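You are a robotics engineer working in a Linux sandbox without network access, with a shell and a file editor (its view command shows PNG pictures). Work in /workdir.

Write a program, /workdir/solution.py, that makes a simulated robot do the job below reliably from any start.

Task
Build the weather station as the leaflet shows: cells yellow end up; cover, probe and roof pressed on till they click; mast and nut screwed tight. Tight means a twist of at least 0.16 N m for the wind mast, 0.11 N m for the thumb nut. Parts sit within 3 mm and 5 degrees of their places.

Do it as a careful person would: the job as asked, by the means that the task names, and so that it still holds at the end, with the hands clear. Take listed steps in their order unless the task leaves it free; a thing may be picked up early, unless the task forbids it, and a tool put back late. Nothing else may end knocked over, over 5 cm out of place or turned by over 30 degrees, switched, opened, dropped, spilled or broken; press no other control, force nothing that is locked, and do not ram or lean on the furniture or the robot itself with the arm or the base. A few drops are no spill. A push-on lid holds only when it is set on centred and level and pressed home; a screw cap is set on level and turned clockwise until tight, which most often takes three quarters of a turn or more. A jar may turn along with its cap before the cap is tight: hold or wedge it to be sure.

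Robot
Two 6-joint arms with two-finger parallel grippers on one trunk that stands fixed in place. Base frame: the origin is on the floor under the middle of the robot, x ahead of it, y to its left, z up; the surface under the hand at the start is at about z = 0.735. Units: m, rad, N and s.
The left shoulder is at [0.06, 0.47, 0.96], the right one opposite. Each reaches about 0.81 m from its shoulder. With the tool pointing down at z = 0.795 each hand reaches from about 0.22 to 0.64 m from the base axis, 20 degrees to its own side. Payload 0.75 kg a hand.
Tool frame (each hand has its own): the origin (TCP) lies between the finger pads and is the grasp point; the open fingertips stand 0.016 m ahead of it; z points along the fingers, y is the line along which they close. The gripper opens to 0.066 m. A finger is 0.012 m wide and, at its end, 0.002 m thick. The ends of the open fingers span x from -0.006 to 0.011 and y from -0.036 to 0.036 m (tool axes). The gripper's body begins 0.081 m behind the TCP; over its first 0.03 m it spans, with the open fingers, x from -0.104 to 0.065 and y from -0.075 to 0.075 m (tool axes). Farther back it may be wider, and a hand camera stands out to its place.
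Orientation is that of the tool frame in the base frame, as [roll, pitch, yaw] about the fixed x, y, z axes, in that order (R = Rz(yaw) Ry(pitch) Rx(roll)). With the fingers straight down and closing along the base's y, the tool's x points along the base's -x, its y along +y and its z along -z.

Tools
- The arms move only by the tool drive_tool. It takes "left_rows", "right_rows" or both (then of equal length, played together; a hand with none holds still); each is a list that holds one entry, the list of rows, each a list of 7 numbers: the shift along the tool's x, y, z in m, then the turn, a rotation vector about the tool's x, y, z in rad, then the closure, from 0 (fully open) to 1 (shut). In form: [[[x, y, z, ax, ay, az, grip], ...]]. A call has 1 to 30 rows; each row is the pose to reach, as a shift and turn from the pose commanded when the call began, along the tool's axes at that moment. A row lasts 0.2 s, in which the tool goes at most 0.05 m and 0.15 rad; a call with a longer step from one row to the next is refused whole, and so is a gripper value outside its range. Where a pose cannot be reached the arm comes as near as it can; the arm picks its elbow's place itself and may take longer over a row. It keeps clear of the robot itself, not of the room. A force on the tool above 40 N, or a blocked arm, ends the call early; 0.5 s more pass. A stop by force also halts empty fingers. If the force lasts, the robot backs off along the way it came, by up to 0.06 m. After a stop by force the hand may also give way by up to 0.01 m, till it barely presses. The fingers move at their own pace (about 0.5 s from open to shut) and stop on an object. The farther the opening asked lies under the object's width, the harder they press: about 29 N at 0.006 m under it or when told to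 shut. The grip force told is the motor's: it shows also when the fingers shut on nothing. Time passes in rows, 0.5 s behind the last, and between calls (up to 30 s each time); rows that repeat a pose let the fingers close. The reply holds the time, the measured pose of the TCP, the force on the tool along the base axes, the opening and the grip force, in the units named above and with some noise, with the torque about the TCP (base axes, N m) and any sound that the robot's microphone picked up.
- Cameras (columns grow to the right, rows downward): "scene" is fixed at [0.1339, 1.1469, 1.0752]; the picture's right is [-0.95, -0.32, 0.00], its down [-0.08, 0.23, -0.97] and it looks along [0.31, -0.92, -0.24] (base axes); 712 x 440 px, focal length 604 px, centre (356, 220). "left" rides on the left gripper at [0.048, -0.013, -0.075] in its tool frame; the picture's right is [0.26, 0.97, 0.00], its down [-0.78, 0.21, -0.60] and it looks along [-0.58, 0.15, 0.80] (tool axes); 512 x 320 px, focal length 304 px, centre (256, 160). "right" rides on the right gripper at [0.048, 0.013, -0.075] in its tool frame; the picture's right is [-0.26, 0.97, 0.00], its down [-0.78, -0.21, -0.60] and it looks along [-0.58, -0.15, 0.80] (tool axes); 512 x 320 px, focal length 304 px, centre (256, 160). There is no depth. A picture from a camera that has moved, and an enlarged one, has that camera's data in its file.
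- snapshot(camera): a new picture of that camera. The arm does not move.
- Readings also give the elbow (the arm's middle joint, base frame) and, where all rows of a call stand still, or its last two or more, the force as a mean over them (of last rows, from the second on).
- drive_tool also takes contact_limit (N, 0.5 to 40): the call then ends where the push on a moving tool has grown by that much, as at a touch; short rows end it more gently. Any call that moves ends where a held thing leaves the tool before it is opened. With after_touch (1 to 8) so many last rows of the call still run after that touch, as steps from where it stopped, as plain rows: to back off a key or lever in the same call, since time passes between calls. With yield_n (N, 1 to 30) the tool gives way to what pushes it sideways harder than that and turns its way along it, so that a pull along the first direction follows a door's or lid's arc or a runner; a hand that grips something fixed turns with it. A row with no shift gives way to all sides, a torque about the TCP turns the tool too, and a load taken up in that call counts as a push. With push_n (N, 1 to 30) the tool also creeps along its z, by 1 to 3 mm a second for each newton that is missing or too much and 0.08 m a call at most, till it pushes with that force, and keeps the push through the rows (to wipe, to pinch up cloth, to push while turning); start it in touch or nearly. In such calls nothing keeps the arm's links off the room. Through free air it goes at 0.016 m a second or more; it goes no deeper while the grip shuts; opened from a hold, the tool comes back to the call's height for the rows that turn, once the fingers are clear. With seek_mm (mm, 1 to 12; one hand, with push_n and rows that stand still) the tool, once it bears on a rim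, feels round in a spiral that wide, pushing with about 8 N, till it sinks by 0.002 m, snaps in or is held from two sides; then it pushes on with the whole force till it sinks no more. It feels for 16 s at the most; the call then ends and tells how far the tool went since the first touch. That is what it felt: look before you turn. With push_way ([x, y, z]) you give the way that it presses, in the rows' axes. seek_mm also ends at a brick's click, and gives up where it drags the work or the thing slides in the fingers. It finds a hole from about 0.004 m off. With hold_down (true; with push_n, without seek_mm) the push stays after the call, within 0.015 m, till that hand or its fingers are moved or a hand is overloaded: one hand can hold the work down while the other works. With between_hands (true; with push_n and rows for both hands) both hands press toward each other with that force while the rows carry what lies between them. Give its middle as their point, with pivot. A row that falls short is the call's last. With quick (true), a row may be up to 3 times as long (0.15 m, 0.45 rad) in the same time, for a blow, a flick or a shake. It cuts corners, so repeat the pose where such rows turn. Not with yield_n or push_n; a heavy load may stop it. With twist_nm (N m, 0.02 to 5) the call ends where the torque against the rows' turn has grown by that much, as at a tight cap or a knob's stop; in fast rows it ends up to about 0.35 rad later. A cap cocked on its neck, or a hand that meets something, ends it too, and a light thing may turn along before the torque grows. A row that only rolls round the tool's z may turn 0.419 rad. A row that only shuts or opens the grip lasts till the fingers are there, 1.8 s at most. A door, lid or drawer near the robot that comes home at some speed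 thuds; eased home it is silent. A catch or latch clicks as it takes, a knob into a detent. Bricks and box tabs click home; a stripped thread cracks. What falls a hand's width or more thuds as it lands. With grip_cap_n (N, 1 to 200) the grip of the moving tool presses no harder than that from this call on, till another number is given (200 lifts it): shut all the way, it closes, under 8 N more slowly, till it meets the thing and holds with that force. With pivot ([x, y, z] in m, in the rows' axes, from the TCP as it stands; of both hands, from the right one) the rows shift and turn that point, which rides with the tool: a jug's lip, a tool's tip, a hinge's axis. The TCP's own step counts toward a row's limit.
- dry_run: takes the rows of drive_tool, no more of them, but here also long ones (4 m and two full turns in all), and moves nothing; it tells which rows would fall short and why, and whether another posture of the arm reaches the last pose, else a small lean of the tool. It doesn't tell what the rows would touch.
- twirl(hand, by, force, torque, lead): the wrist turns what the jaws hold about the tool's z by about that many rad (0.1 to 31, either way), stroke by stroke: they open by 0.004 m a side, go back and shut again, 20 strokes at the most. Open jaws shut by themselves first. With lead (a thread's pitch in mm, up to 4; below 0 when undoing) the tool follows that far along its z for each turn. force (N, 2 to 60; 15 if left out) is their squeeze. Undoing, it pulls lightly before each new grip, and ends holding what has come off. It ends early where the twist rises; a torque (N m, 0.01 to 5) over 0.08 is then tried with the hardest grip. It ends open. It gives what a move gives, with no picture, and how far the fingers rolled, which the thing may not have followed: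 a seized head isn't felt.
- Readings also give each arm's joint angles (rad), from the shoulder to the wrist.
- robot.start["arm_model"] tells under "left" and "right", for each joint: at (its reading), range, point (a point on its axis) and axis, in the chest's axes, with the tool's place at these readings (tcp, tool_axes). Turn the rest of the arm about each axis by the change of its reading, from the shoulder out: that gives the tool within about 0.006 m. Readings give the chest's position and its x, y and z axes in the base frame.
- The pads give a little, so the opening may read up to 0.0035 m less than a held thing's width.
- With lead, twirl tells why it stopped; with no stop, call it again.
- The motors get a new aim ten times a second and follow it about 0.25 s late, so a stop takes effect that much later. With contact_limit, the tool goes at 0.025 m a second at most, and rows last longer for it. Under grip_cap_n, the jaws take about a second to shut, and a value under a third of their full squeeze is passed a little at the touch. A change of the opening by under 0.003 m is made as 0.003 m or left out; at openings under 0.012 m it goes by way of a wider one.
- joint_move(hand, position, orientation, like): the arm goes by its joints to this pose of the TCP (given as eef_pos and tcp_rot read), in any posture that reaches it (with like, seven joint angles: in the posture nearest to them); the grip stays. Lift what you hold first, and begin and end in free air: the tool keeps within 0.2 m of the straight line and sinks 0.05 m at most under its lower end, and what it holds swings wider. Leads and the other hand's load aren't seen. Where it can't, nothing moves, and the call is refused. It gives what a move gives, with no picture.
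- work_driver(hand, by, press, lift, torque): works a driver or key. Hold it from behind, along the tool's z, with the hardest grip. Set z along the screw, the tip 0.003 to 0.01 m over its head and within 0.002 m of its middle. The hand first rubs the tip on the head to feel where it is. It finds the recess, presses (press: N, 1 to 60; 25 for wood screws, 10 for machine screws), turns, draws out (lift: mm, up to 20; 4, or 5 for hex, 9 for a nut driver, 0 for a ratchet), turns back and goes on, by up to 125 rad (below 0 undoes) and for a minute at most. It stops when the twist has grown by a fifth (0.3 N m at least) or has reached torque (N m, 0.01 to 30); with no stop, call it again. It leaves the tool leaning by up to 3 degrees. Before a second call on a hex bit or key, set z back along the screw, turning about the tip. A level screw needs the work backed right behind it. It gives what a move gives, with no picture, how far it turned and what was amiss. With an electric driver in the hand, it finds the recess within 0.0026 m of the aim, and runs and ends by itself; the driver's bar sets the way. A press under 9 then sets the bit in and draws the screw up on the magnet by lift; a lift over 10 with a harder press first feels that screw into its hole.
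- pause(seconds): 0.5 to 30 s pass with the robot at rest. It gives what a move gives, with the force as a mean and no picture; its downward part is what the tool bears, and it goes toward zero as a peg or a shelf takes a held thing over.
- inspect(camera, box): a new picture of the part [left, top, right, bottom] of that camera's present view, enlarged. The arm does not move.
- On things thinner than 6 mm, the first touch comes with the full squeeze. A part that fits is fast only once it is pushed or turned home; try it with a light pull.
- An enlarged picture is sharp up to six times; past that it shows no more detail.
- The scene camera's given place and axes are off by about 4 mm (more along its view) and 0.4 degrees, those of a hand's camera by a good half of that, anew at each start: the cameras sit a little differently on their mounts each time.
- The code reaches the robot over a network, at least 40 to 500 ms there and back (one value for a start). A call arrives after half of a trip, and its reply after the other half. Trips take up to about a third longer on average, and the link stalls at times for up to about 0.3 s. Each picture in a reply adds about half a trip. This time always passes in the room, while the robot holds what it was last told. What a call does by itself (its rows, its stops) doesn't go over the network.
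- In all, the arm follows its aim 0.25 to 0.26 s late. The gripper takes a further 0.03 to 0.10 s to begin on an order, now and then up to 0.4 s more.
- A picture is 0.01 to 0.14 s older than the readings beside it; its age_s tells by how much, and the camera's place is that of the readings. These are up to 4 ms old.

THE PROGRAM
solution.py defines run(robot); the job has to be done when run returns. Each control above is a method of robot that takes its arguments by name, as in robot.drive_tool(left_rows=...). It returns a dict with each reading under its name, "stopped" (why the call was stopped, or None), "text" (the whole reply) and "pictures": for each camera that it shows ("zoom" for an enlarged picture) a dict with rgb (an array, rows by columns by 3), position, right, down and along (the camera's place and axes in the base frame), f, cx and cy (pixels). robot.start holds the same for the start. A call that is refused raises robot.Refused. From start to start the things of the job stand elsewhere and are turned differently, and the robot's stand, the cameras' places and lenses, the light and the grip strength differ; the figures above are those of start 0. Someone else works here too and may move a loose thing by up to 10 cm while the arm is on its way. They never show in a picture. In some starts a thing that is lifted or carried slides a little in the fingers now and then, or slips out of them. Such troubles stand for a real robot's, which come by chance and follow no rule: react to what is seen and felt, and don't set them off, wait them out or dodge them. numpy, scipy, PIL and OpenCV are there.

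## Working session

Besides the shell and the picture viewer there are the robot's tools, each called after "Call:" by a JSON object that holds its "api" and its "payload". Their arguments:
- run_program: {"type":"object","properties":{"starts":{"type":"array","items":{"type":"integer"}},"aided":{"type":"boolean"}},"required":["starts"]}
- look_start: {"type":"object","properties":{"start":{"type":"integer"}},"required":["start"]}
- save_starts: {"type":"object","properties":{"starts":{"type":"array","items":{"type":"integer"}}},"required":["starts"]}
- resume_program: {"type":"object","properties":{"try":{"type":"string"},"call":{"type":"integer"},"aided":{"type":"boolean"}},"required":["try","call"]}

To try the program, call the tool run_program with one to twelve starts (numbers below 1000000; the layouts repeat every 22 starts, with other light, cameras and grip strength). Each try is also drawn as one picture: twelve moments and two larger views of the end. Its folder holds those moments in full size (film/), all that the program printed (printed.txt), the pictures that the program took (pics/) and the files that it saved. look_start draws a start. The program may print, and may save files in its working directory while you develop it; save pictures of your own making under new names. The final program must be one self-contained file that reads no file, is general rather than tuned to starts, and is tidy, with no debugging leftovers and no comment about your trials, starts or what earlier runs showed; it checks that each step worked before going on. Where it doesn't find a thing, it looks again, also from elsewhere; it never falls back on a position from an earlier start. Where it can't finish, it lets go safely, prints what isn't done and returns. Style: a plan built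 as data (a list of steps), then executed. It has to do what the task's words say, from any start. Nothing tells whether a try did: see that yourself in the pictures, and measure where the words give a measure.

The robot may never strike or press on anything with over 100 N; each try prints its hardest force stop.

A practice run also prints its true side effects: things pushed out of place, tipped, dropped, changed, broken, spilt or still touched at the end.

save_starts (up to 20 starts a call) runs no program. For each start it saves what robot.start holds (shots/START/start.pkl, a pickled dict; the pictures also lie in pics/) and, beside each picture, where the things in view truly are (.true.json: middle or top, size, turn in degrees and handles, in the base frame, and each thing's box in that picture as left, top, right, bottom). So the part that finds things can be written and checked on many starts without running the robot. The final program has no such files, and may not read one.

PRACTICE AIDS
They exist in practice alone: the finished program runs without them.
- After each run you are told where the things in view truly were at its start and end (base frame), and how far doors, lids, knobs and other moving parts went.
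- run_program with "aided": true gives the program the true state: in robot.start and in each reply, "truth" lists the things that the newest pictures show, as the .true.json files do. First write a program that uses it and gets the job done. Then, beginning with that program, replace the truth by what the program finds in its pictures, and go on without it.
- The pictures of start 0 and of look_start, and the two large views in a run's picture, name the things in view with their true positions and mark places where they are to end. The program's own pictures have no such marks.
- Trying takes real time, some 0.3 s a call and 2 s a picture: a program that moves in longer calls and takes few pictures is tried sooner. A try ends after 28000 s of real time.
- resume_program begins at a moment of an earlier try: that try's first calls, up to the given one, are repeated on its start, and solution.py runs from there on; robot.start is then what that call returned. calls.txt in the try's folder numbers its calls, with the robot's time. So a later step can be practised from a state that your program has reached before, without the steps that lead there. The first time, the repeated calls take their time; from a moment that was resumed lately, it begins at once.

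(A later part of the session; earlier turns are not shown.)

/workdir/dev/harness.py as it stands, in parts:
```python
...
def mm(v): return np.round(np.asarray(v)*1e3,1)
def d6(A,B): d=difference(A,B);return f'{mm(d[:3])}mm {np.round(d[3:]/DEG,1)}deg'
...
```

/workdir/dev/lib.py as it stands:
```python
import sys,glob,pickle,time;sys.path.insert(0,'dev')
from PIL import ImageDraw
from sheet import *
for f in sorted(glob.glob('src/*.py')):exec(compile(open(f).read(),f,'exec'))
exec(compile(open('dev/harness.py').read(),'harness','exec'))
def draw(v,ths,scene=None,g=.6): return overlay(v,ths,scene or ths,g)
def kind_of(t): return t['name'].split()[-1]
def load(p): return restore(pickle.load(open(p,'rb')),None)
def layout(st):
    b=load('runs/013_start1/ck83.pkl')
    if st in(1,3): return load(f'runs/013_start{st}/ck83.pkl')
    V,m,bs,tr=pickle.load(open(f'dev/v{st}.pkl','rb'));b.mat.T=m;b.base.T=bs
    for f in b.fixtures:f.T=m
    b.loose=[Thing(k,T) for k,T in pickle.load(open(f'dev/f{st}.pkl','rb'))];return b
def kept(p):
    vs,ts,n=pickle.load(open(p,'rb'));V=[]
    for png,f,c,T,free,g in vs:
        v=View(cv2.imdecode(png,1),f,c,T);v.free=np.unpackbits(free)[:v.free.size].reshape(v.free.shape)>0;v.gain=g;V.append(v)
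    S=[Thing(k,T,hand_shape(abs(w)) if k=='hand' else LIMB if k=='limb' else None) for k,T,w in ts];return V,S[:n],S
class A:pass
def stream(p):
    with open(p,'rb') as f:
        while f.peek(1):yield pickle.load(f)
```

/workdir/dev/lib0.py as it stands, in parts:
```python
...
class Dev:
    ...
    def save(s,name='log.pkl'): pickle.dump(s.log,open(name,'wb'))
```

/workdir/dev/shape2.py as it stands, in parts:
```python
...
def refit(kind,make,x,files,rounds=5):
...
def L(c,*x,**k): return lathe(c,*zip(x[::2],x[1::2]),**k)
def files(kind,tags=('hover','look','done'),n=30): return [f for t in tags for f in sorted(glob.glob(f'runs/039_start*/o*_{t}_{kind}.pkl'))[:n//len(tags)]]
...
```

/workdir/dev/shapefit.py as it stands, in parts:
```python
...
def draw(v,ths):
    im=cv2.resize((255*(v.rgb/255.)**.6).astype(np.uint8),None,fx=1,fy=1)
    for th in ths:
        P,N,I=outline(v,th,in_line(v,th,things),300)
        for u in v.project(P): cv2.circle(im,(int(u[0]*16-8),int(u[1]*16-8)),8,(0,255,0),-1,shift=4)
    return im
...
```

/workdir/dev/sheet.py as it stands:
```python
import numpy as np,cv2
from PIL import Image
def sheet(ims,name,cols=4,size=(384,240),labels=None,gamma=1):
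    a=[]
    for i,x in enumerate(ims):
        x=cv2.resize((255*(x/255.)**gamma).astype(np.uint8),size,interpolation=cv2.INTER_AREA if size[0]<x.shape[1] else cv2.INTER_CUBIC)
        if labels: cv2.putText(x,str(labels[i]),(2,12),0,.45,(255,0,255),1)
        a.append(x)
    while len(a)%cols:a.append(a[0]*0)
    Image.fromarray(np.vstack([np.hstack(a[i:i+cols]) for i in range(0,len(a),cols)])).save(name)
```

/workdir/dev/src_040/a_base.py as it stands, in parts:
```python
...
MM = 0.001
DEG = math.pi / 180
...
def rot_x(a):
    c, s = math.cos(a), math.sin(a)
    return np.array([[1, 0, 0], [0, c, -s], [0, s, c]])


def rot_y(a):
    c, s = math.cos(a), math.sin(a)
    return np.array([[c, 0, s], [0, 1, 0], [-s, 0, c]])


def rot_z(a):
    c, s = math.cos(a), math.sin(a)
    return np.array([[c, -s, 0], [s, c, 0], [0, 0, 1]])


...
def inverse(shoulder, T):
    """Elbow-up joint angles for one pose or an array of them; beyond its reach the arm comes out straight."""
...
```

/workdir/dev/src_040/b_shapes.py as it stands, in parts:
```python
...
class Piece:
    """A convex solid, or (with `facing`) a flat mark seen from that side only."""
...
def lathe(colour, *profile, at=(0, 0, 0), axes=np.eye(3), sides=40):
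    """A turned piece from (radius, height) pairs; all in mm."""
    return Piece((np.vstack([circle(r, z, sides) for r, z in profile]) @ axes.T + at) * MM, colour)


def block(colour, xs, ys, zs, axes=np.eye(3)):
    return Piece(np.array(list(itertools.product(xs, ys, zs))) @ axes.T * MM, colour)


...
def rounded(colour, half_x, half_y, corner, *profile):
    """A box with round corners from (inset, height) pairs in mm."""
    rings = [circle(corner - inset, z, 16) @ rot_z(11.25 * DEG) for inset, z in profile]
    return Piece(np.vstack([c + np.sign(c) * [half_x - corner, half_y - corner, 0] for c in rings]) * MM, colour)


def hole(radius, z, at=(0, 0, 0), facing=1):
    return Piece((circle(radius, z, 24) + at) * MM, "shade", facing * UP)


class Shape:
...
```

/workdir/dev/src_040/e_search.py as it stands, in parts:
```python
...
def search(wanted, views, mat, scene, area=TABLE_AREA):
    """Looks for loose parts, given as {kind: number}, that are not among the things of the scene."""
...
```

View /workdir/pics/a.png

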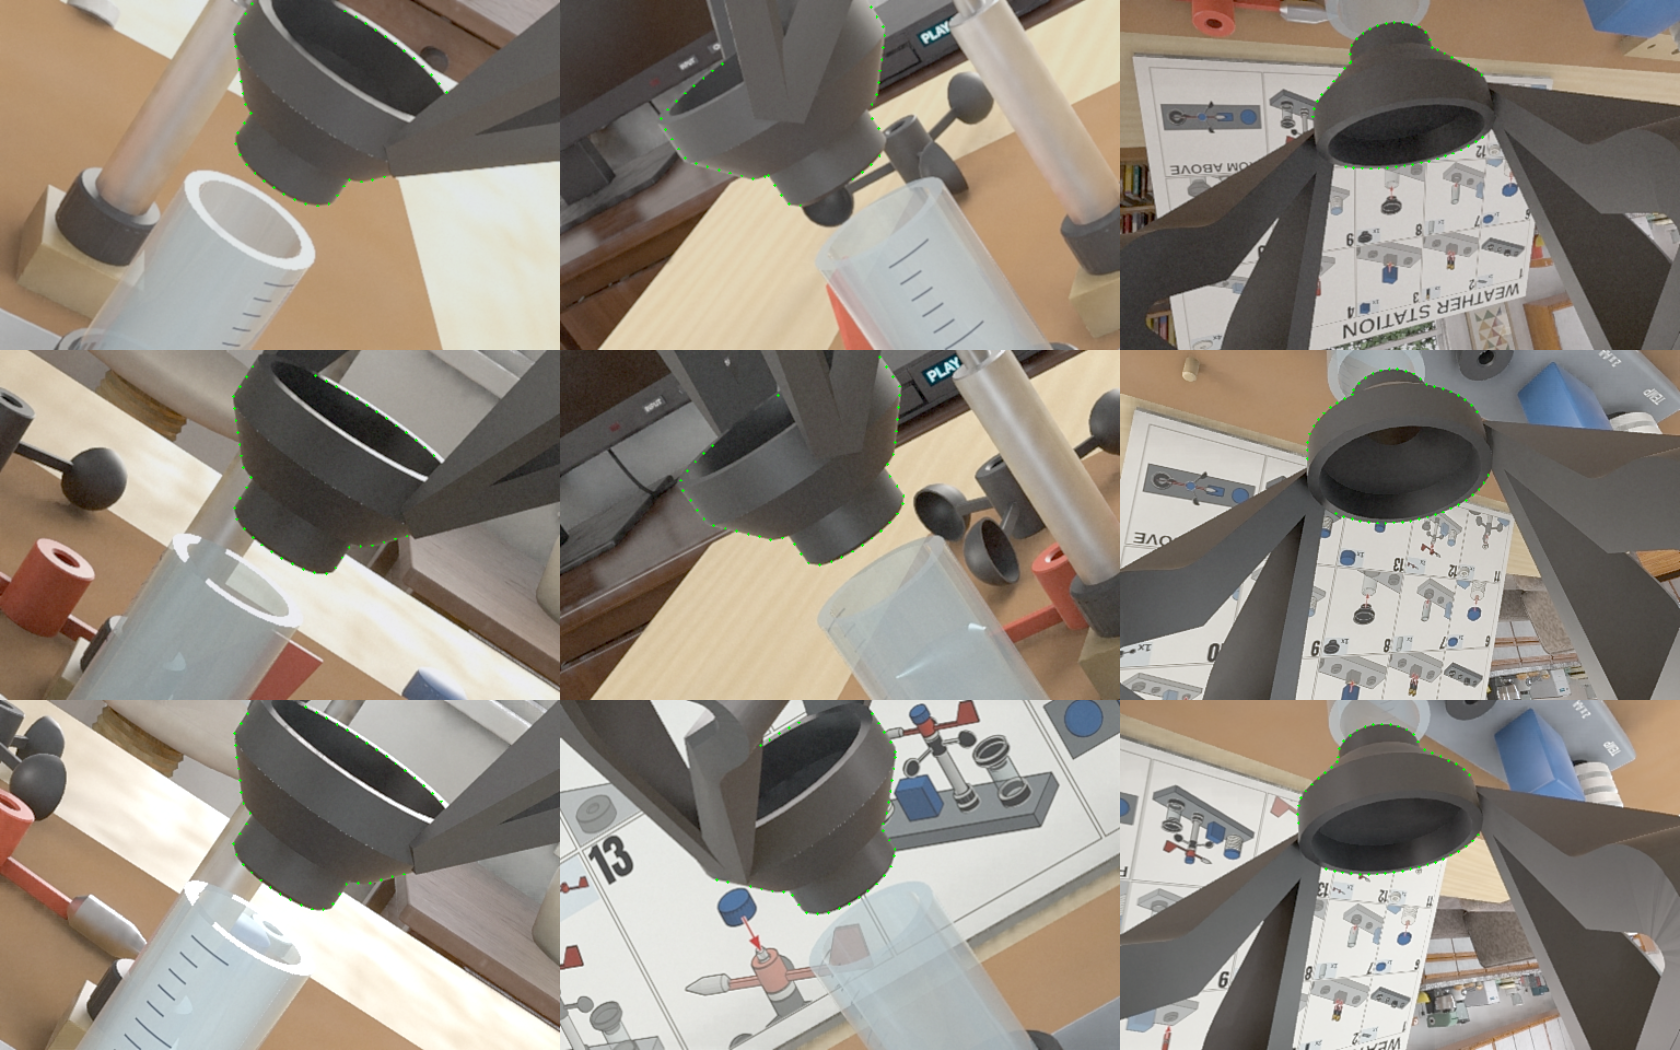

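```bash
cd /workdir && export OMP_NUM_THREADS=1 OPENBLAS_NUM_THREADS=1 && cat > dev/shape3.py <<'E'
from shape2 import *
def vane(R,H,z0,z1,b,n0,n1,n2,n3,rn,f0,f1,f2,f3,fz0,fz1,fz2,q):
    fin=((f0,fz0),(f0,fz1),(f1,fz2),(f2,fz2),(f3,fz0));zb=(z0+z1)/2
    return Shape(L('red',R,0,R,H),hole(q,H),block('red',(f0,n0),(-b,b),(z0,z1)),lathe('steel',(2.2,n0),(rn,n1),(rn,n2),(.5,n3),at=(0,0,zb),axes=rot_y(90*DEG),sides=16),Piece(np.array([(x,y,z) for x,z in fin for y in(-1,1)])*MM,'red'))
def rotor(R,H,q,b,z0,z1,rc,off,dc,zc):
    o=[L('black',R,0,R,H),hole(q,H)];cup=[(rc*math.cos(a),rc*math.sin(a)+off) for a in np.radians([0,20,40,60,78])]
    for A in (rot_z(k*120*DEG) for k in range(3)):
        o+=[block('black',(9,39),(-b,b),(z0,z1),A),lathe('black',*cup,at=A@[dc,0,zc],axes=A@rot_x(90*DEG),sides=20)]
    return Shape(*o)
M={'cover':(lambda a,b,c,h0,e,h:Shape(rounded('blue',a,b,c,(0,0),(0,h0),(e,h))),[23.3,13.7,3,53,1.5,55]),
'ring':(lambda r,e,h,q:Shape(lathe('white',(r-e,0),(r,e),(r,h-e),(r-e,h)),hole(q,h)),[11,.8,8,4.3]),
'nut':(lambda r,a,r2,h,e:Shape(L('blue',r-e,0,r,1,r,a,r2,h)),[13,13.2,11,16,.1]),
'vane':(vane,[11,22.7,2.2,6.7,2.2,43.1,47.1,59.7,78,4.8,-51.7,-68.6,-88,-81.7,.7,12.6,39,4.6]),
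'rotor':(rotor,[10.8,30,4.6,1.7,12.1,15.5,13.2,-1.2,50.1,13.8]),
'roof':(lambda r,a,b,c,h:Shape(L('blue',r,0,r,a,20,b,11,c,2,h)),[26,11,14.5,18,19]),
'louvre':(lambda r,a,r2,h,q:Shape(L('white',r,0,r,a,r2,h),hole(q,h)),[26,8.1,9,13,7.5]),
'tube':(lambda r,h:Shape(L('grey',r,0,r,h)),[17,70])}
rows=[]
for k in sys.argv[2:]:
    D=refit(k,*M[k],files(k,n=24),4)
    rows+=[np.hstack([cv2.resize(draw(v,t[:1],S),(420,262)) for V,t,S in (D[1],D[9]) for v in V[:2]])]
Image.fromarray(np.vstack(rows)).save(f'pics/{sys.argv[1]}.png')
E
cd /workdir; (python3 dev/shape3.py a cover ring nut vane > /tmp/a.txt 2>&1 &); python3 dev/shape3.py b rotor roof louvre tube; sleep 20; cat /tmp/a.txt
```

```text
rotor 0 [10.72 29.02  4.48  1.3  11.31 15.59 13.26 -1.47 50.04 13.55] support [0.17 0.78 0.85 0.94]
rotor 1 [10.74 28.99  4.15  1.28 11.33 15.64 13.26 -1.45 49.99 13.57] support [0.15 0.85 0.91 0.97]
rotor 2 [10.74 28.99  4.1   1.27 11.31 15.67 13.27 -1.45 49.97 13.56] support [0.16 0.85 0.91 1.  ]
rotor 3 [10.74 28.98  4.08  1.27 11.3  15.68 13.27 -1.45 49.96 13.56] support [0.17 0.85 0.92 1.  ]
roof 0 [26.02 11.25 15.81 18.31 19.  ] support [0.75 0.8  0.86 0.99]
roof 1 [26.   11.06 16.09 18.3  19.  ] support [0.87 0.96 0.98 1.  ]
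roof 2 [26.02 10.99 15.97 18.26 19.  ] support [0.88 0.97 0.99 1.  ]
roof 3 [26.02 10.99 15.99 18.26 19.  ] support [0.86 0.96 0.99 1.  ]
louvre 0 [26.08  8.33 10.48 13.24  7.48] support [0.76 0.91 0.98 1.  ]
louvre 1 [26.11  8.33 11.01 13.2   7.5 ] support [0.78 0.95 0.99 1.  ]
louvre 2 [26.13  8.29 11.16 13.19  7.5 ] support [0.77 0.95 0.98 1.  ]
louvre 3 [26.15  8.29 11.35 13.19  7.5 ] support [0.77 0.95 0.98 1.  ]
tube 0 [17.06 69.8 ] support [0.72 0.85 0.93 1.  ]
tube 1 [17.06 69.83] support [0.75 0.87 0.94 1.  ]
tube 2 [17.08 69.78] support [0.75 0.88 0.94 1.  ]
tube 3 [17.09 69.79] support [0.76 0.89 0.95 1.  ]
cover 0 [23.33 13.98  2.   52.73  1.44 54.23] support [0.64 0.75 0.8  0.89]
cover 1 [23.29 14.    1.8  52.77  1.42 54.21] support [0.63 0.93 0.95 1.  ]
cover 2 [23.31 13.98  1.8  52.73  1.43 54.21] support [0.57 0.93 0.95 1.  ]
cover 3 [23.32 13.98  1.82 52.71  1.4  54.2 ] support [0.63 0.93 0.96 1.  ]
ring 0 [11.12  0.04  7.03  4.48] support [0.5  0.68 0.75 0.99]
ring 1 [11.16 -0.09  6.82  4.4 ] support [0.54 0.75 0.83 0.99]
ring 2 [10.8  -0.42  6.72  4.35] support [0.55 0.75 0.83 1.  ]
ring 3 [10.76 -0.48  6.66  4.34] support [0.5  0.75 0.82 1.  ]
nut 0 [13.1  13.58 11.76 14.85  0.25] support [0.73 0.82 0.88 0.96]
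nut 1 [13.1  13.58 11.04 15.2   0.23] support [0.85 0.92 0.96 0.99]
nut 2 [13.13 13.61 10.47 15.53  0.25] support [0.86 0.94 0.96 0.99]
nut 3 [13.13 13.65 10.08 15.75  0.27] support [0.91 0.94 0.96 1.  ]
vane 0 [ 10.85  23.06   2.02   7.08   2.06  42.69  46.8   59.69  77.88   4.6  -51.23 -68.25 -87.93 -81.89   1.72  12.58  39.34   4.12] support [0.55 0.7  0.76 0.83]
vane 1 [ 10.83  23.15   2.01   7.16   2.03  42.39  46.58  59.57  77.75   4.5  -50.84 -68.23 -87.9  -81.93   1.87  12.06  39.48   4.06] support [0.67 0.79 0.82 0.87]
vane 2 [ 10.83  23.18   1.99   7.15   2.02  42.32  46.57  59.5   77.77   4.48 -50.77 -68.24 -87.93 -81.97   1.84  11.85  39.49   4.08] support [0.7  0.79 0.85 0.9 ]
vane 3 [ 10.83  23.2    1.98   7.17   2.    42.26  46.52  59.4   77.74   4.46 -50.61 -68.24 -87.93 -81.96   1.85  11.58  39.48   4.09] support [0.71 0.79 0.84 0.9 ]
```

View /workdir/pics/a.png

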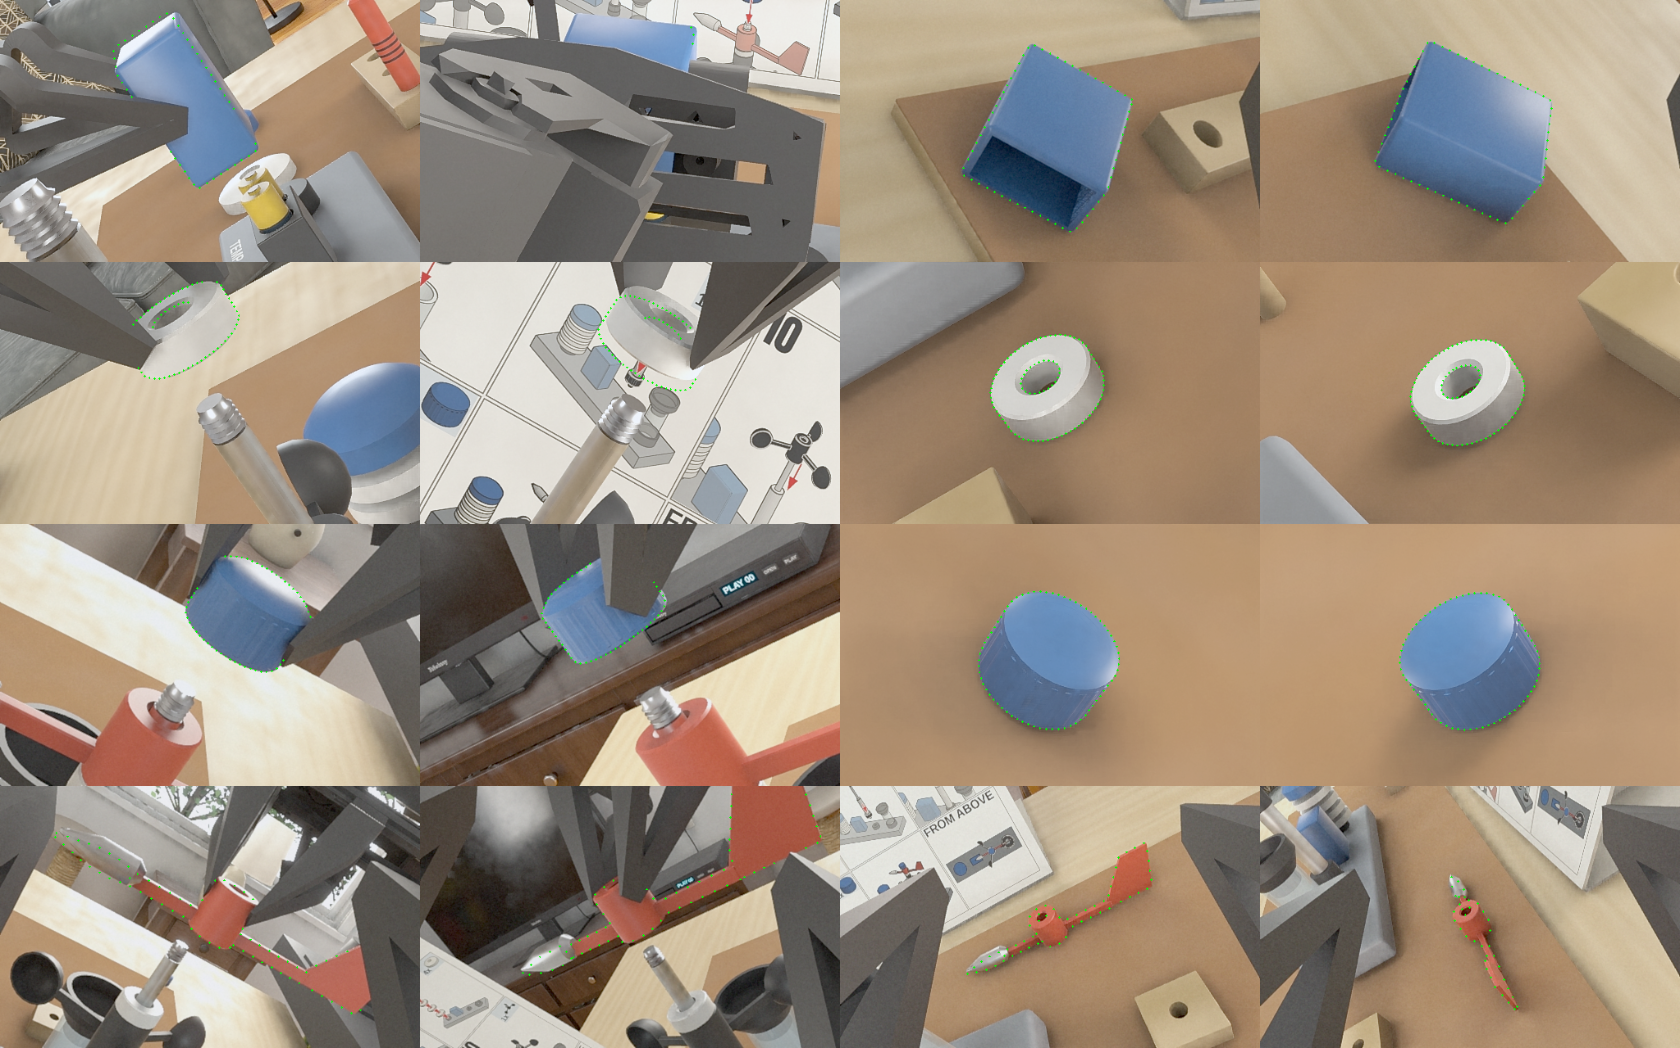

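```bash
cd /workdir && python3 - <<'E'
import glob,re,collections,numpy as np
D=collections.defaultdict(list);C=collections.defaultdict(list);I=collections.defaultdict(list)
for f in sorted(glob.glob('runs/039_start*/log.txt')):
    part=None
    for l in open(f):
        if l.startswith('#### step'): part=l.split()[3]
        m=re.match(r'lowered (\w+) (\w+) \[(.*)\]',l)
        if m: v=[float(x) for x in m[3].split()];D[part].append(f"{v[2]:.0f}{'c' if m[2]=='True' else ''}{'' if m[1]=='True' else 'x'}")
        m=re.match(r'check (\w+) .*\] \[(.*)\] ([\d.]+)',l)
        if m: C[part].append(f"{float(m[2].split()[2]):.1f}")
        m=re.match(r'measure .* in hand \[(.*)\]mm \[(.*)\]deg',l)
        if m:
            a=np.array(m[1].split(),float);b=np.array(m[2].split(),float)
            if np.abs(a).max()>4 or np.abs(b).max()>6: I[part].append(f"{f[14:16]}:{a.round().astype(int)}{b.round().astype(int)}")
for k in D: print(k,'LOW',' '.join(D[k]),'\n   CHK',' '.join(C[k]),'\n   slip',*I[k][:12])
E
```

```text
cell LOW 1 0 0 -0 1 -1 0 -0 0 -0 0 2 0 0 1 -0 1 0 0 1 1 -0 1 1 
   CHK 0.5 -0.1 0.6 0.1 0.3 0.2 0.6 0.4 0.4 0.1 0.2 0.0 0.5 0.0 0.4 0.0 0.6 0.2 0.4 0.0 0.5 0.2 0.5 0.2 
   slip
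cover LOW -3c -3c 0c 1c 34 1c -6 -0c 32 0c 33 33 -10c 
   CHK 0.7 0.7 0.6 0.4 2.0 0.6 0.5 2.8 1.5 0.6 28.6 0.7 1.5 0.5 2.2 1.6 0.7 
   slip
probe LOW 0c 0c 2c 1c 0c -0c 0c -1c 1c 1c -0c 0c 
   CHK 0.5 0.4 1.3 0.7 0.4 1.0 1.4 1.3 0.8 0.6 0.6 1.0 
   slip
louvre LOW 1 0 0 1 2 0 0 0 2 -0 0 -0 -0 1 -0 16 0 0 0 1 0 1 1 0 -0 -0 2 0 -0 -0 0 -0 -0 1 0 -0 1 0 0 55 1 -0 0 0 -0 1 1 -0 1 2 0 0 1 1 0 2 1 1 0 
   CHK 0.2 0.1 -0.1 -0.2 -0.0 0.3 0.2 0.2 -1.1 0.2 -0.6 -0.4 0.1 0.3 -0.0 16.9 -0.0 0.0 0.2 0.5 0.0 -0.1 -0.5 -0.1 -0.5 -0.5 -0.2 -0.5 -0.5 -0.6 -0.5 -0.4 -0.4 -0.3 -0.4 -0.6 -0.2 -0.6 -0.5 56.8 -0.0 0.1 0.1 0.0 0.1 -0.1 0.2 0.0 0.2 -0.2 -0.3 -0.5 -0.1 -0.3 -0.5 -0.4 -0.2 -0.3 -0.5 
   slip
roof LOW -2c -1c -2c -1c -1c -2c -1c -2c -1c -1c -2c 
   CHK -0.7 -0.7 -0.5 -0.3 0.2 -0.6 -1.1 1.0 -0.4 -0.6 -0.7 
   slip
tube LOW -0 0 0 1 0 -0 0 1 0 1 -0 
   CHK 0.4 -0.0 0.1 0.6 -0.1 -0.7 0.8 0.6 0.3 -0.1 0.0 
   slip
funnel LOW -1 0 -1 -1 -1 1 -1 -1 -1 -1 -1 
   CHK -0.5 -0.3 -0.6 -0.4 -0.1 -0.7 -0.1 -1.3 -0.9 -0.7 -0.1 
   slip
mast LOW 6 4 5 4 5 4 11x 6 5 4 6 
   CHK 5.6 0.7 0.3 5.2 0.2 0.1 5.1 0.1 0.6 4.9 0.4 0.5 0.6 2.9 -0.7 -2.2 1.7 -0.5 0.1 4.7 0.7 0.2 6.6 -0.4 0.3 1.1 0.3 -0.0 4.8 -0.7 0.5 
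   slip
rotor LOW 72x 3 0 1 1 72x 72x 72x 72x 72x 73x 74x 74x 72x 73x 73x 72x 73x 74x 74x 74x 72x 73x 72x 72x 73x 73x 73x 73x 74x 73x 74x 73x 75x 74x 72x 72x 71x -1 0 73x 72x 73x 74x 71x 72x 73x 73x 73x 74x 74x 73x 74x 76x 75x 74x 74x 74x 75x 63 2 74x 73x 2 74x 1 
   CHK -1.4 0.3 0.4 0.1 0.1 0.2 15.8 1.6 1.7 0.1 
   slip 29:[-1  0  0][-6 -5 -7]
ring LOW -0 -1 -1 -1 -1 -2 -0 -2 
   CHK -0.7 -0.8 -0.8 -0.3 -1.0 -1.0 -0.4 -0.7 
   slip 30:[2 0 0][-2  7  2]
vane LOW 0 -1 -1 0 -0 0 
   CHK 0.0 0.5 0.6 1.0 0.6 1.0 
   slip
nut LOW 8 8 7 7 8 8 
   CHK 7.8 0.4 8.3 0.9 7.8 -0.0 7.5 -0.0 8.0 0.6 7.7 -0.1 
   slip
```

```bash
cd /workdir && awk '/#### step 12/{f=1} f' runs/039_start26/log.txt | grep -v swoop | cut -c1-200 | head -42; ls runs/039_start26/*blocked_rotor.jpg | head -3; python3 - <<'E'
import glob
from PIL import Image,ImageDraw
fs=[f for s in (22,26,29,32,33) for f in sorted(glob.glob(f'runs/039_start{s}/o*blocked_rotor.jpg'))[:3]][:12]
out=Image.new('RGB',(1680,262*3))
for i,f in enumerate(fs):
    t=Image.open(f).resize((420,262));ImageDraw.Draw(t).text((4,4),f[5:22],fill=(255,0,255));out.paste(t,(i%4*420,262*(i//4)))
out.save('pics/a.png')
E
```

```text
#### step 12 rotor
examine rotor (0.8674033149171271, 157) 0.73 [-0.8  0.4  1.8]mm [ 0.1  1.2 -0.1]deg [ 672.9 -362.9  760.7] 0.20
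hold right 44.00 Style(tilt=0.767944870877505, roll=0, span=21.6, low=20, azimuth=None, along=None, endwise=False) 0.72 direct
pre (0.8666666666666667, 65) 0.73 [ 0.2 -0.1 -0.3]mm [-0.1 -0.   0.1]deg
shut 19.40 21.60 [-1.3 -0.2 -0.2]mm [ 0.1  0.3 -0. ]deg
  track (0.5614035087719298, 64) base [-0.5  1.  -0.1]mm [-0.   0.2 -1. ]deg host [-0.3  0.8 -0.1]mm [ 0.1  0.1 -1. ]deg
measure (0.7605633802816901, 162) 0.70 (0.66, 33) [167, 156.24, 156.24] in hand [-1.1  0.2 -0.1]mm [ 0.2 -0.2 -0.2]deg open False
aligned True [ 0.3 -0.1 74.1]
    low [0.1 0.5] 72.60 f 0.00 F [ 6.01 -0.44  6.3 ]
    low [0.7 1. ] 72.60 f 0.00 F [ 5.38 -0.09  6.8 ]
    low [0.2 0.9] 72.60 f 1.20 F [4.73 0.4  7.3 ]
    low [0.6 1. ] 72.50 f 2.70 F [11.96 -0.53 12.3 ]
    low [0.3 0.7] 72.50 f 4.58 F [ 2.63 -1.46  9.6 ]
lowered False False [-0.3 -0.5 72.5]
  track (0.5300546448087432, 97) base [ 1.  -0.6  0.2]mm [-0.   0.1 -1. ]deg host [ 1.7 -0.8  0.2]mm [ 0.  -0.1 -1. ]deg
measure (0.6886792452830188, 146) 0.62 (0.47058823529411764, 24) [145, 134.85, 133.92000000000002] in hand [ 0.1  0.  -0.4]mm [-0.1 -0.1 -0.3]deg open False
aligned True [ 0.1 -0.6 74. ]
    low [0.4 0.1] 72.40 f 0.00 F [9.33 0.41 7.  ]
    low [0.8 0.5] 72.40 f 0.00 F [6.79 0.09 5.8 ]
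    low [1.6 1.2] 72.20 f 1.20 F [ 3.33 -0.45  5.6 ]
    low [1.3 0.7] 72.10 f 2.70 F [ 0.71 -0.56  6.5 ]
    low [1.2 0.6] 72.10 f 4.58 F [ 4.04 -1.01 10.6 ]
lowered False False [-1.3 -0.6 72.1]
  track (0.43169398907103823, 79) base [0.5 1.9 0.3]mm [-0.2 -0.  -0.2]deg host [1.6 2.2 0.4]mm [-0.1 -0.4 -0.2]deg
measure (0.6666666666666666, 140) 0.59 (0.6078431372549019, 31) [149, 140.43, 136.71] in hand [-0.2 -0.1 -0.1]mm [ 0.1 -0.   0.4]deg open False
aligned True [ 0.5 -0.3 73.3]
    low [0.5 0.5] 72.40 f 0.00 F [ 1.63 -0.48  4.3 ]
    low [1. 1.] 72.30 f 0.00 F [6.43 0.85 5.5 ]
    low [1.3 1.3] 72.20 f 1.20 F [ 1.14 -0.55  6.4 ]
    low [1.2 1.3] 72.20 f 2.70 F [ 3.26 -1.1   8.1 ]
    low [0.9 1. ] 72.20 f 4.58 F [ 0.79 -0.91  9.5 ]
    low [0.7 0.6] 72.10 f 6.92 F [14.21  0.37 12.8 ]
lowered False False [-0.4 -0.4 72.1]
  track (0.5666666666666667, 68) base [-0.7 -1.4 -0.5]mm [ 0.  -0.1  0.6]deg host [-0.4 -1.7 -0.8]mm [-0.1 -0.2  0.5]deg
measure (0.827906976744186, 178) 0.76 (0.6521739130434783, 30) [173, 160.89000000000001, 160.89000000000001] in hand [0.3 0.1 0.2]mm [0.1 0.5 0. ]deg open False
aligned True [ 0.1  0.3 74.5]
    low [0.2 0.3] 72.90 f 0.00 F [1.48 0.37 4.2 ]
    low [0.6 1.1] 72.50 f 0.00 F [-11.51  -1.08   1.8 ]
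    low [0.6 1. ] 72.40 f 1.20 F [-6.37  0.05  4.9 ]
    low [0.5 0.9] 72.40 f 2.70 F [ 2.57 -1.52  9.1 ]
    low [0.2 0.3] 72.50 f 4.58 F [-6.92 -0.66  6.4 ]
    low [-0.1  0.3] 72.50 f 6.92 F [ 3.88  0.55 11.5 ]
runs/039_start26/o0960_blocked_rotor.jpg
runs/039_start26/o0976_blocked_rotor.jpg
runs/039_start26/o0994_blocked_rotor.jpg
```

View /workdir/pics/a.png

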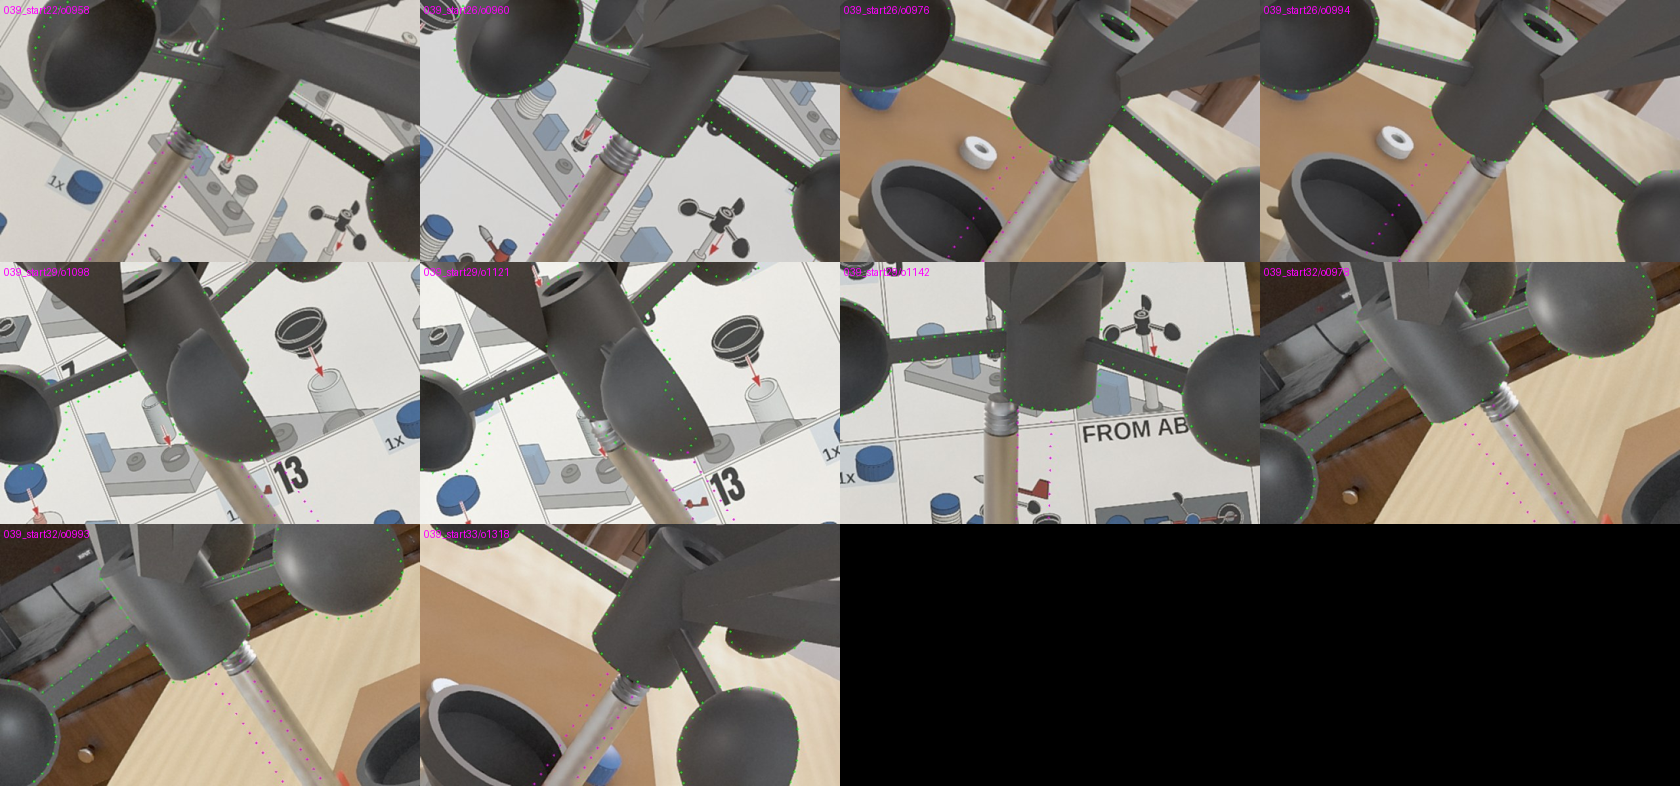

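```bash
cd /workdir && grep -vE "  low" runs/040_start15/log.txt | awk '/FORCED DROP/{c++} c>=2' | cut -c1-330 | head -50; echo; grep -h "robot's body\|out of reach\|would meet" runs/039_start*/log.txt runs/040_start*/log.txt | cut -c1-260 | sed 's/\[[0-9]*\]//' | sort | uniq -c | sort -rn | head -30; grep -c "would meet" runs/039_start*/log.txt runs/040_start*/log.txt
```

```text
FORCED DROP 0.72 [471.7   4.8 798.9]
TROUBLE mast dropped
base [0.23, 0.77]
stock 14 {} [('cell', np.float64(0.49)), ('cell', np.float64(0.47)), ('mast', np.float64(0.27))]
== checkpoint 389 stock real=842 cpu=95 sim=819
examine mast (0.8492063492063492, 107) 0.31 [ 0.8  0.6 -1.4]mm [ 2.9 -2.   1.4]deg [551.5 -32.2 780. ] 72.40
hold right -14.00 Style(tilt=-0.24434609527920614, roll=0, span=18, low=-6, azimuth=None, along=60, endwise=False) 0.78 [ 0.3  -0.    0.75]
pre (0.8857142857142857, 31) 0.26 [0.3 0.3 0.1]mm [ 0. -0. -0.]deg
    swoop [ 0.1  0.5 -0. ] [ 0.9  0.6 -0.3 -2.6  1.5  1.4]
    swoop [-1.7 -0.8 -1.4] [-0.6 -1.8  2.  -2.7 -3.6  1.5]
    swoop [ 1.1 -0.6  0.1] [ 1.3 -2.5  4.  -5.3 -4.1  5.3]
shut 16.70 18 [-1.4  0.4  0.1]mm [-0.   0.   0.1]deg
    swoop [ 0.4 -0.9  0.4] [-0.5 -1.3  0.3 -2.3 -0.6  3.4]
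    swoop [ 1.  -1.4 -1.1] [ 0.3 -2.4  0.6 -0.5 -1.5  2.3]
down [-0.9  1.3  2.1]mm [0.3 0.1 0.1]deg
  [420] {} None left hand out of reach, approached as far as the arm can: row 11 (row 11: the arm would meet the robot's body; short by 0.012 m and 0.052 rad)
examine mast (0.9310344827586207, 108) 0.48 [-0.2 -0.9 -0.7]mm [ 0.4 -1.  -0.2]deg [301.2  77.8 744.9] 93.93
hold left 42.00 Style(tilt=0.7330382858376184, roll=0, span=18, low=-6, azimuth=None, along=80, endwise=False) 1.39 direct
pre (0.8913043478260869, 41) 0.36 [ 0.6 -0.3  0.5]mm [-0.   0.   0.2]deg
    swoop [-12.   64.4  20.4] [-12.  12. -10.   8.  -8.  -8.]
    swoop [-16.2  60.1  16.5] [-24.  24. -20.  16. -16. -16.]
TROUBLE mast the fingers cannot get at the mast
  [432] {} None left hand out of reach, approached as far as the arm can: row 4 (row 4: the arm would meet the robot's body; short by 0.004 m and 0.017 rad)
TROUBLE mast the hands find no way out
TROUBLE mast the hands find no way out
TROUBLE mast the hands find no way out
TROUBLE mast the hands find no way out
TROUBLE mast the hands find no way out
TROUBLE mast the hands find no way out
GAVE UP mast

      1    {} None right hand out of reach, approached as far as the arm can: row 9 (row 9: the arm would meet the robot's body; short by 0.014 m and 0.157 rad)
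      1    {} None right hand out of reach, approached as far as the arm can: row 17 (row 17: the arm would meet the robot's body; short by 0.013 m and 0.0 rad)
      1    {} None left hand out of reach, approached as far as the arm can: row 4 (row 4: the arm would meet the robot's body; short by 0.004 m and 0.017 rad)
      1    {} None left hand out of reach, approached as far as the arm can: row 11 (row 11: the arm would meet the robot's body; short by 0.012 m and 0.052 rad)
runs/039_start22/log.txt:0
runs/039_start23/log.txt:0
runs/039_start24/log.txt:0
runs/039_start25/log.txt:0
runs/039_start26/log.txt:0
runs/039_start27/log.txt:0
runs/039_start28/log.txt:0
runs/039_start29/log.txt:1
runs/039_start30/log.txt:0
runs/039_start31/log.txt:0
runs/039_start32/log.txt:0
runs/039_start33/log.txt:0
runs/040_start0/log.txt:0
runs/040_start12/log.txt:0
runs/040_start15/log.txt:2
runs/040_start16/log.txt:0
runs/040_start2/log.txt:1
runs/040_start5/log.txt:0
runs/040_start8/log.txt:0
runs/040_start9/log.txt:0
```

View /workdir/runs/040_start15/film.png

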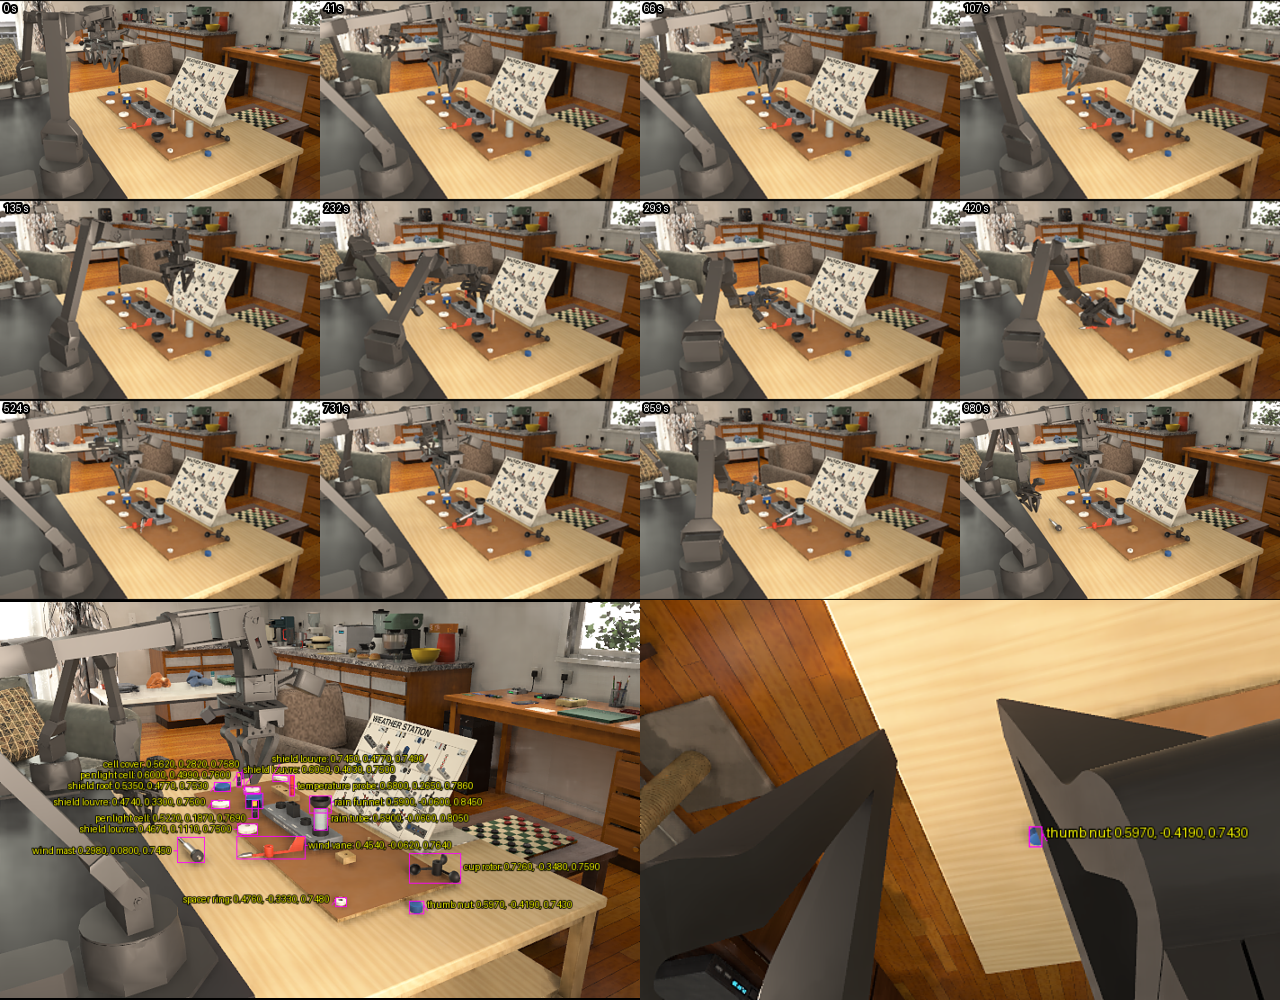

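```bash
cd /workdir && export OMP_NUM_THREADS=1 && grep -n "would meet" runs/039_start29/log.txt runs/040_start2/log.txt | cut -c1-80; cat > dev/e13.py <<'E'
from lib import *
import re
for run in('040_start15','039_start29','040_start2'):
    ns=[int(re.search(r'\[(\d+)\]',l)[1]) for l in open(f'runs/{run}/log.txt') if 'would meet' in l]
    M=list(stream(f'runs/{run}/motion.pkl'));print(run,ns)
    for n,name,sh,aim,read,F,Tq,w in M:
        if any(-4<n-k<(16 if k==432 else 5) for k in ns): print(n,name,'*' if n in ns else ' ',mm(read[:3,3]),'q',inverse(sh,read),'aim q',inverse(sh,aim),d6(aim,read))
E
python3 dev/e13.py; sed -n 418,424p runs/040_start15/calls.txt | cut -c1-200; tail -5 runs/040_start15/calls.txt | cut -c1-200
```

```text
runs/039_start29/log.txt:630:  [1265] {} None right hand out of reach, approache
runs/040_start2/log.txt:83:  [314] {} None right hand out of reach, approached a
040_start15 [420, 432]
417 left   [299.8 205.5 859.2] q [-0.27  0.63  2.09 -1.28  1.51  0.29] aim q [-0.27  0.63  2.09 -1.29  1.51  0.29] [ 0.2  1.4 -2.2]mm [ 0.6  0.2 -0.1]deg
420 left * [ 40.6  29.5 996.8] q [-2.02  0.68  1.37  1.22  1.96  1.71] aim q [-2.1   0.84  1.41  1.37  1.89  1.64] [33.9 19.3 60.2]mm [-2.6  8.9 12.4]deg
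422 left   [ 40.4  29.4 997.7] q [-2.02  0.68  1.37  1.22  1.96  1.72] aim q [-2.1   0.84  1.41  1.37  1.89  1.64] [33.7 19.2 61.1]mm [-2.4  8.8 12.5]deg
424 left   [278.3 173.7 807.2] q [-0.55  0.39  2.4  -1.7   0.78  2.32] aim q [-0.7   0.52  2.12 -1.53  0.68  2.25] [-19.4  65.1  19.2]mm [-3.5  8.7 12.2]deg
429 left   [276.5 137.7 773.4] q [-0.67  0.53  2.3  -1.85  0.73  2.39] aim q [-0.78  0.65  2.01 -1.64  0.63  2.29] [-19.1  66.   17.9]mm [-2.3  8.9 12.2]deg
430 left   [247.8 188.4 785.5] q [-0.57  0.44  2.54 -1.98  0.83  2.4 ] aim q [-0.69  0.54  2.27 -1.83  0.71  2.37] [-28.1  59.6  14.6]mm [-2.2  9.4 12.2]deg
431 left   [247.8 188.4 785.5] q [-0.57  0.44  2.54 -1.98  0.83  2.4 ] aim q [-0.69  0.54  2.27 -1.83  0.71  2.37] [-28.1  59.6  14.6]mm [-2.2  9.4 12.2]deg
432 left * [231.9 219.1 786.8] q [-0.52  0.4   2.65 -2.01  0.83  2.39] aim q [-0.46  0.31  2.59 -1.76  0.81  2.28] [-17.4   1.  -24.1]mm [0.9 4.5 6.9]deg
039_start29 [1265]
1262 right   [ 362.8 -245.2  858.6] q [ 0.15  0.77  1.76  1.09  1.71 -0.19] aim q [ 0.15  0.76  1.76  1.1   1.71 -0.19] [-1.6  1.  -3. ]mm [-0.5  0.   0.2]deg
1265 right * [  47.9 -186.9  937.6] q [ 2.12  0.52  1.94 -0.84  1.95 -0.21] aim q [ 2.18  0.6   1.96 -0.9   1.98 -0.24] [ 8.9  0.7 10.4]mm [ 5.4  5.5 -4.7]deg
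1267 right   [  48.1 -187.3  936.8] q [ 2.12  0.52  1.94 -0.84  1.95 -0.21] aim q [ 2.18  0.6   1.96 -0.9   1.98 -0.24] [9.1 0.3 9.6]mm [ 5.3  5.4 -4.7]deg
1269 right   [ 350.4 -177.6  790.2] q [ 0.42  0.74  1.7   0.88  1.28 -2.5 ] aim q [ 0.5   0.69  1.64  0.76  1.26 -2.38] [ -1.9 -17.1 -16.3]mm [ 5.1  5.5 -4.6]deg
040_start2 [314]
311 right   [ 391.8 -108.9  867.4] q [0.45 0.79 1.43 1.13 1.48 1.02] aim q [0.45 0.79 1.42 1.13 1.49 1.02] [-3.4  0.  -6. ]mm [-0.6  0.8 -0.3]deg
314 right * [  38.3 -155.9  957.2] q [ 2.23  0.48  2.08 -1.17  1.88 -0.26] aim q [ 2.22  0.52  2.08 -1.16  1.85 -0.23] [-4.6 -0.8 16.2]mm [ 0.3 -0.4  0. ]deg
316 right   [ 245.2 -462.6 1090.8] q [ 0.15 -0.56  1.98 -0.1   1.74  0.11] aim q [ 0.14 -0.55  2.   -0.1   1.69  0.11] [-7.4 -0.1  5.3]mm [-0.2  1.6  0. ]deg
318 left   [ 261.  441. 1081.] q [-0.1  -0.54  2.   -0.05  1.64 -0.09] aim q [-0.1  -0.54  1.99 -0.05  1.64 -0.09] [-1.5  0.4 -3.1]mm [ 0.1  0.6 -0. ]deg
418 936.0 s inspect
419 943.2 s drive_tool
420 946.1 s drive_tool
421 946.3 s inspect
422 947.9 s drive_tool
423 954.8 s drive_tool
424 957.7 s drive_tool
428 974.4 s drive_tool
429 976.1 s drive_tool
430 977.6 s drive_tool
431 978.7 s drive_tool
432 980.1 s drive_tool
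```

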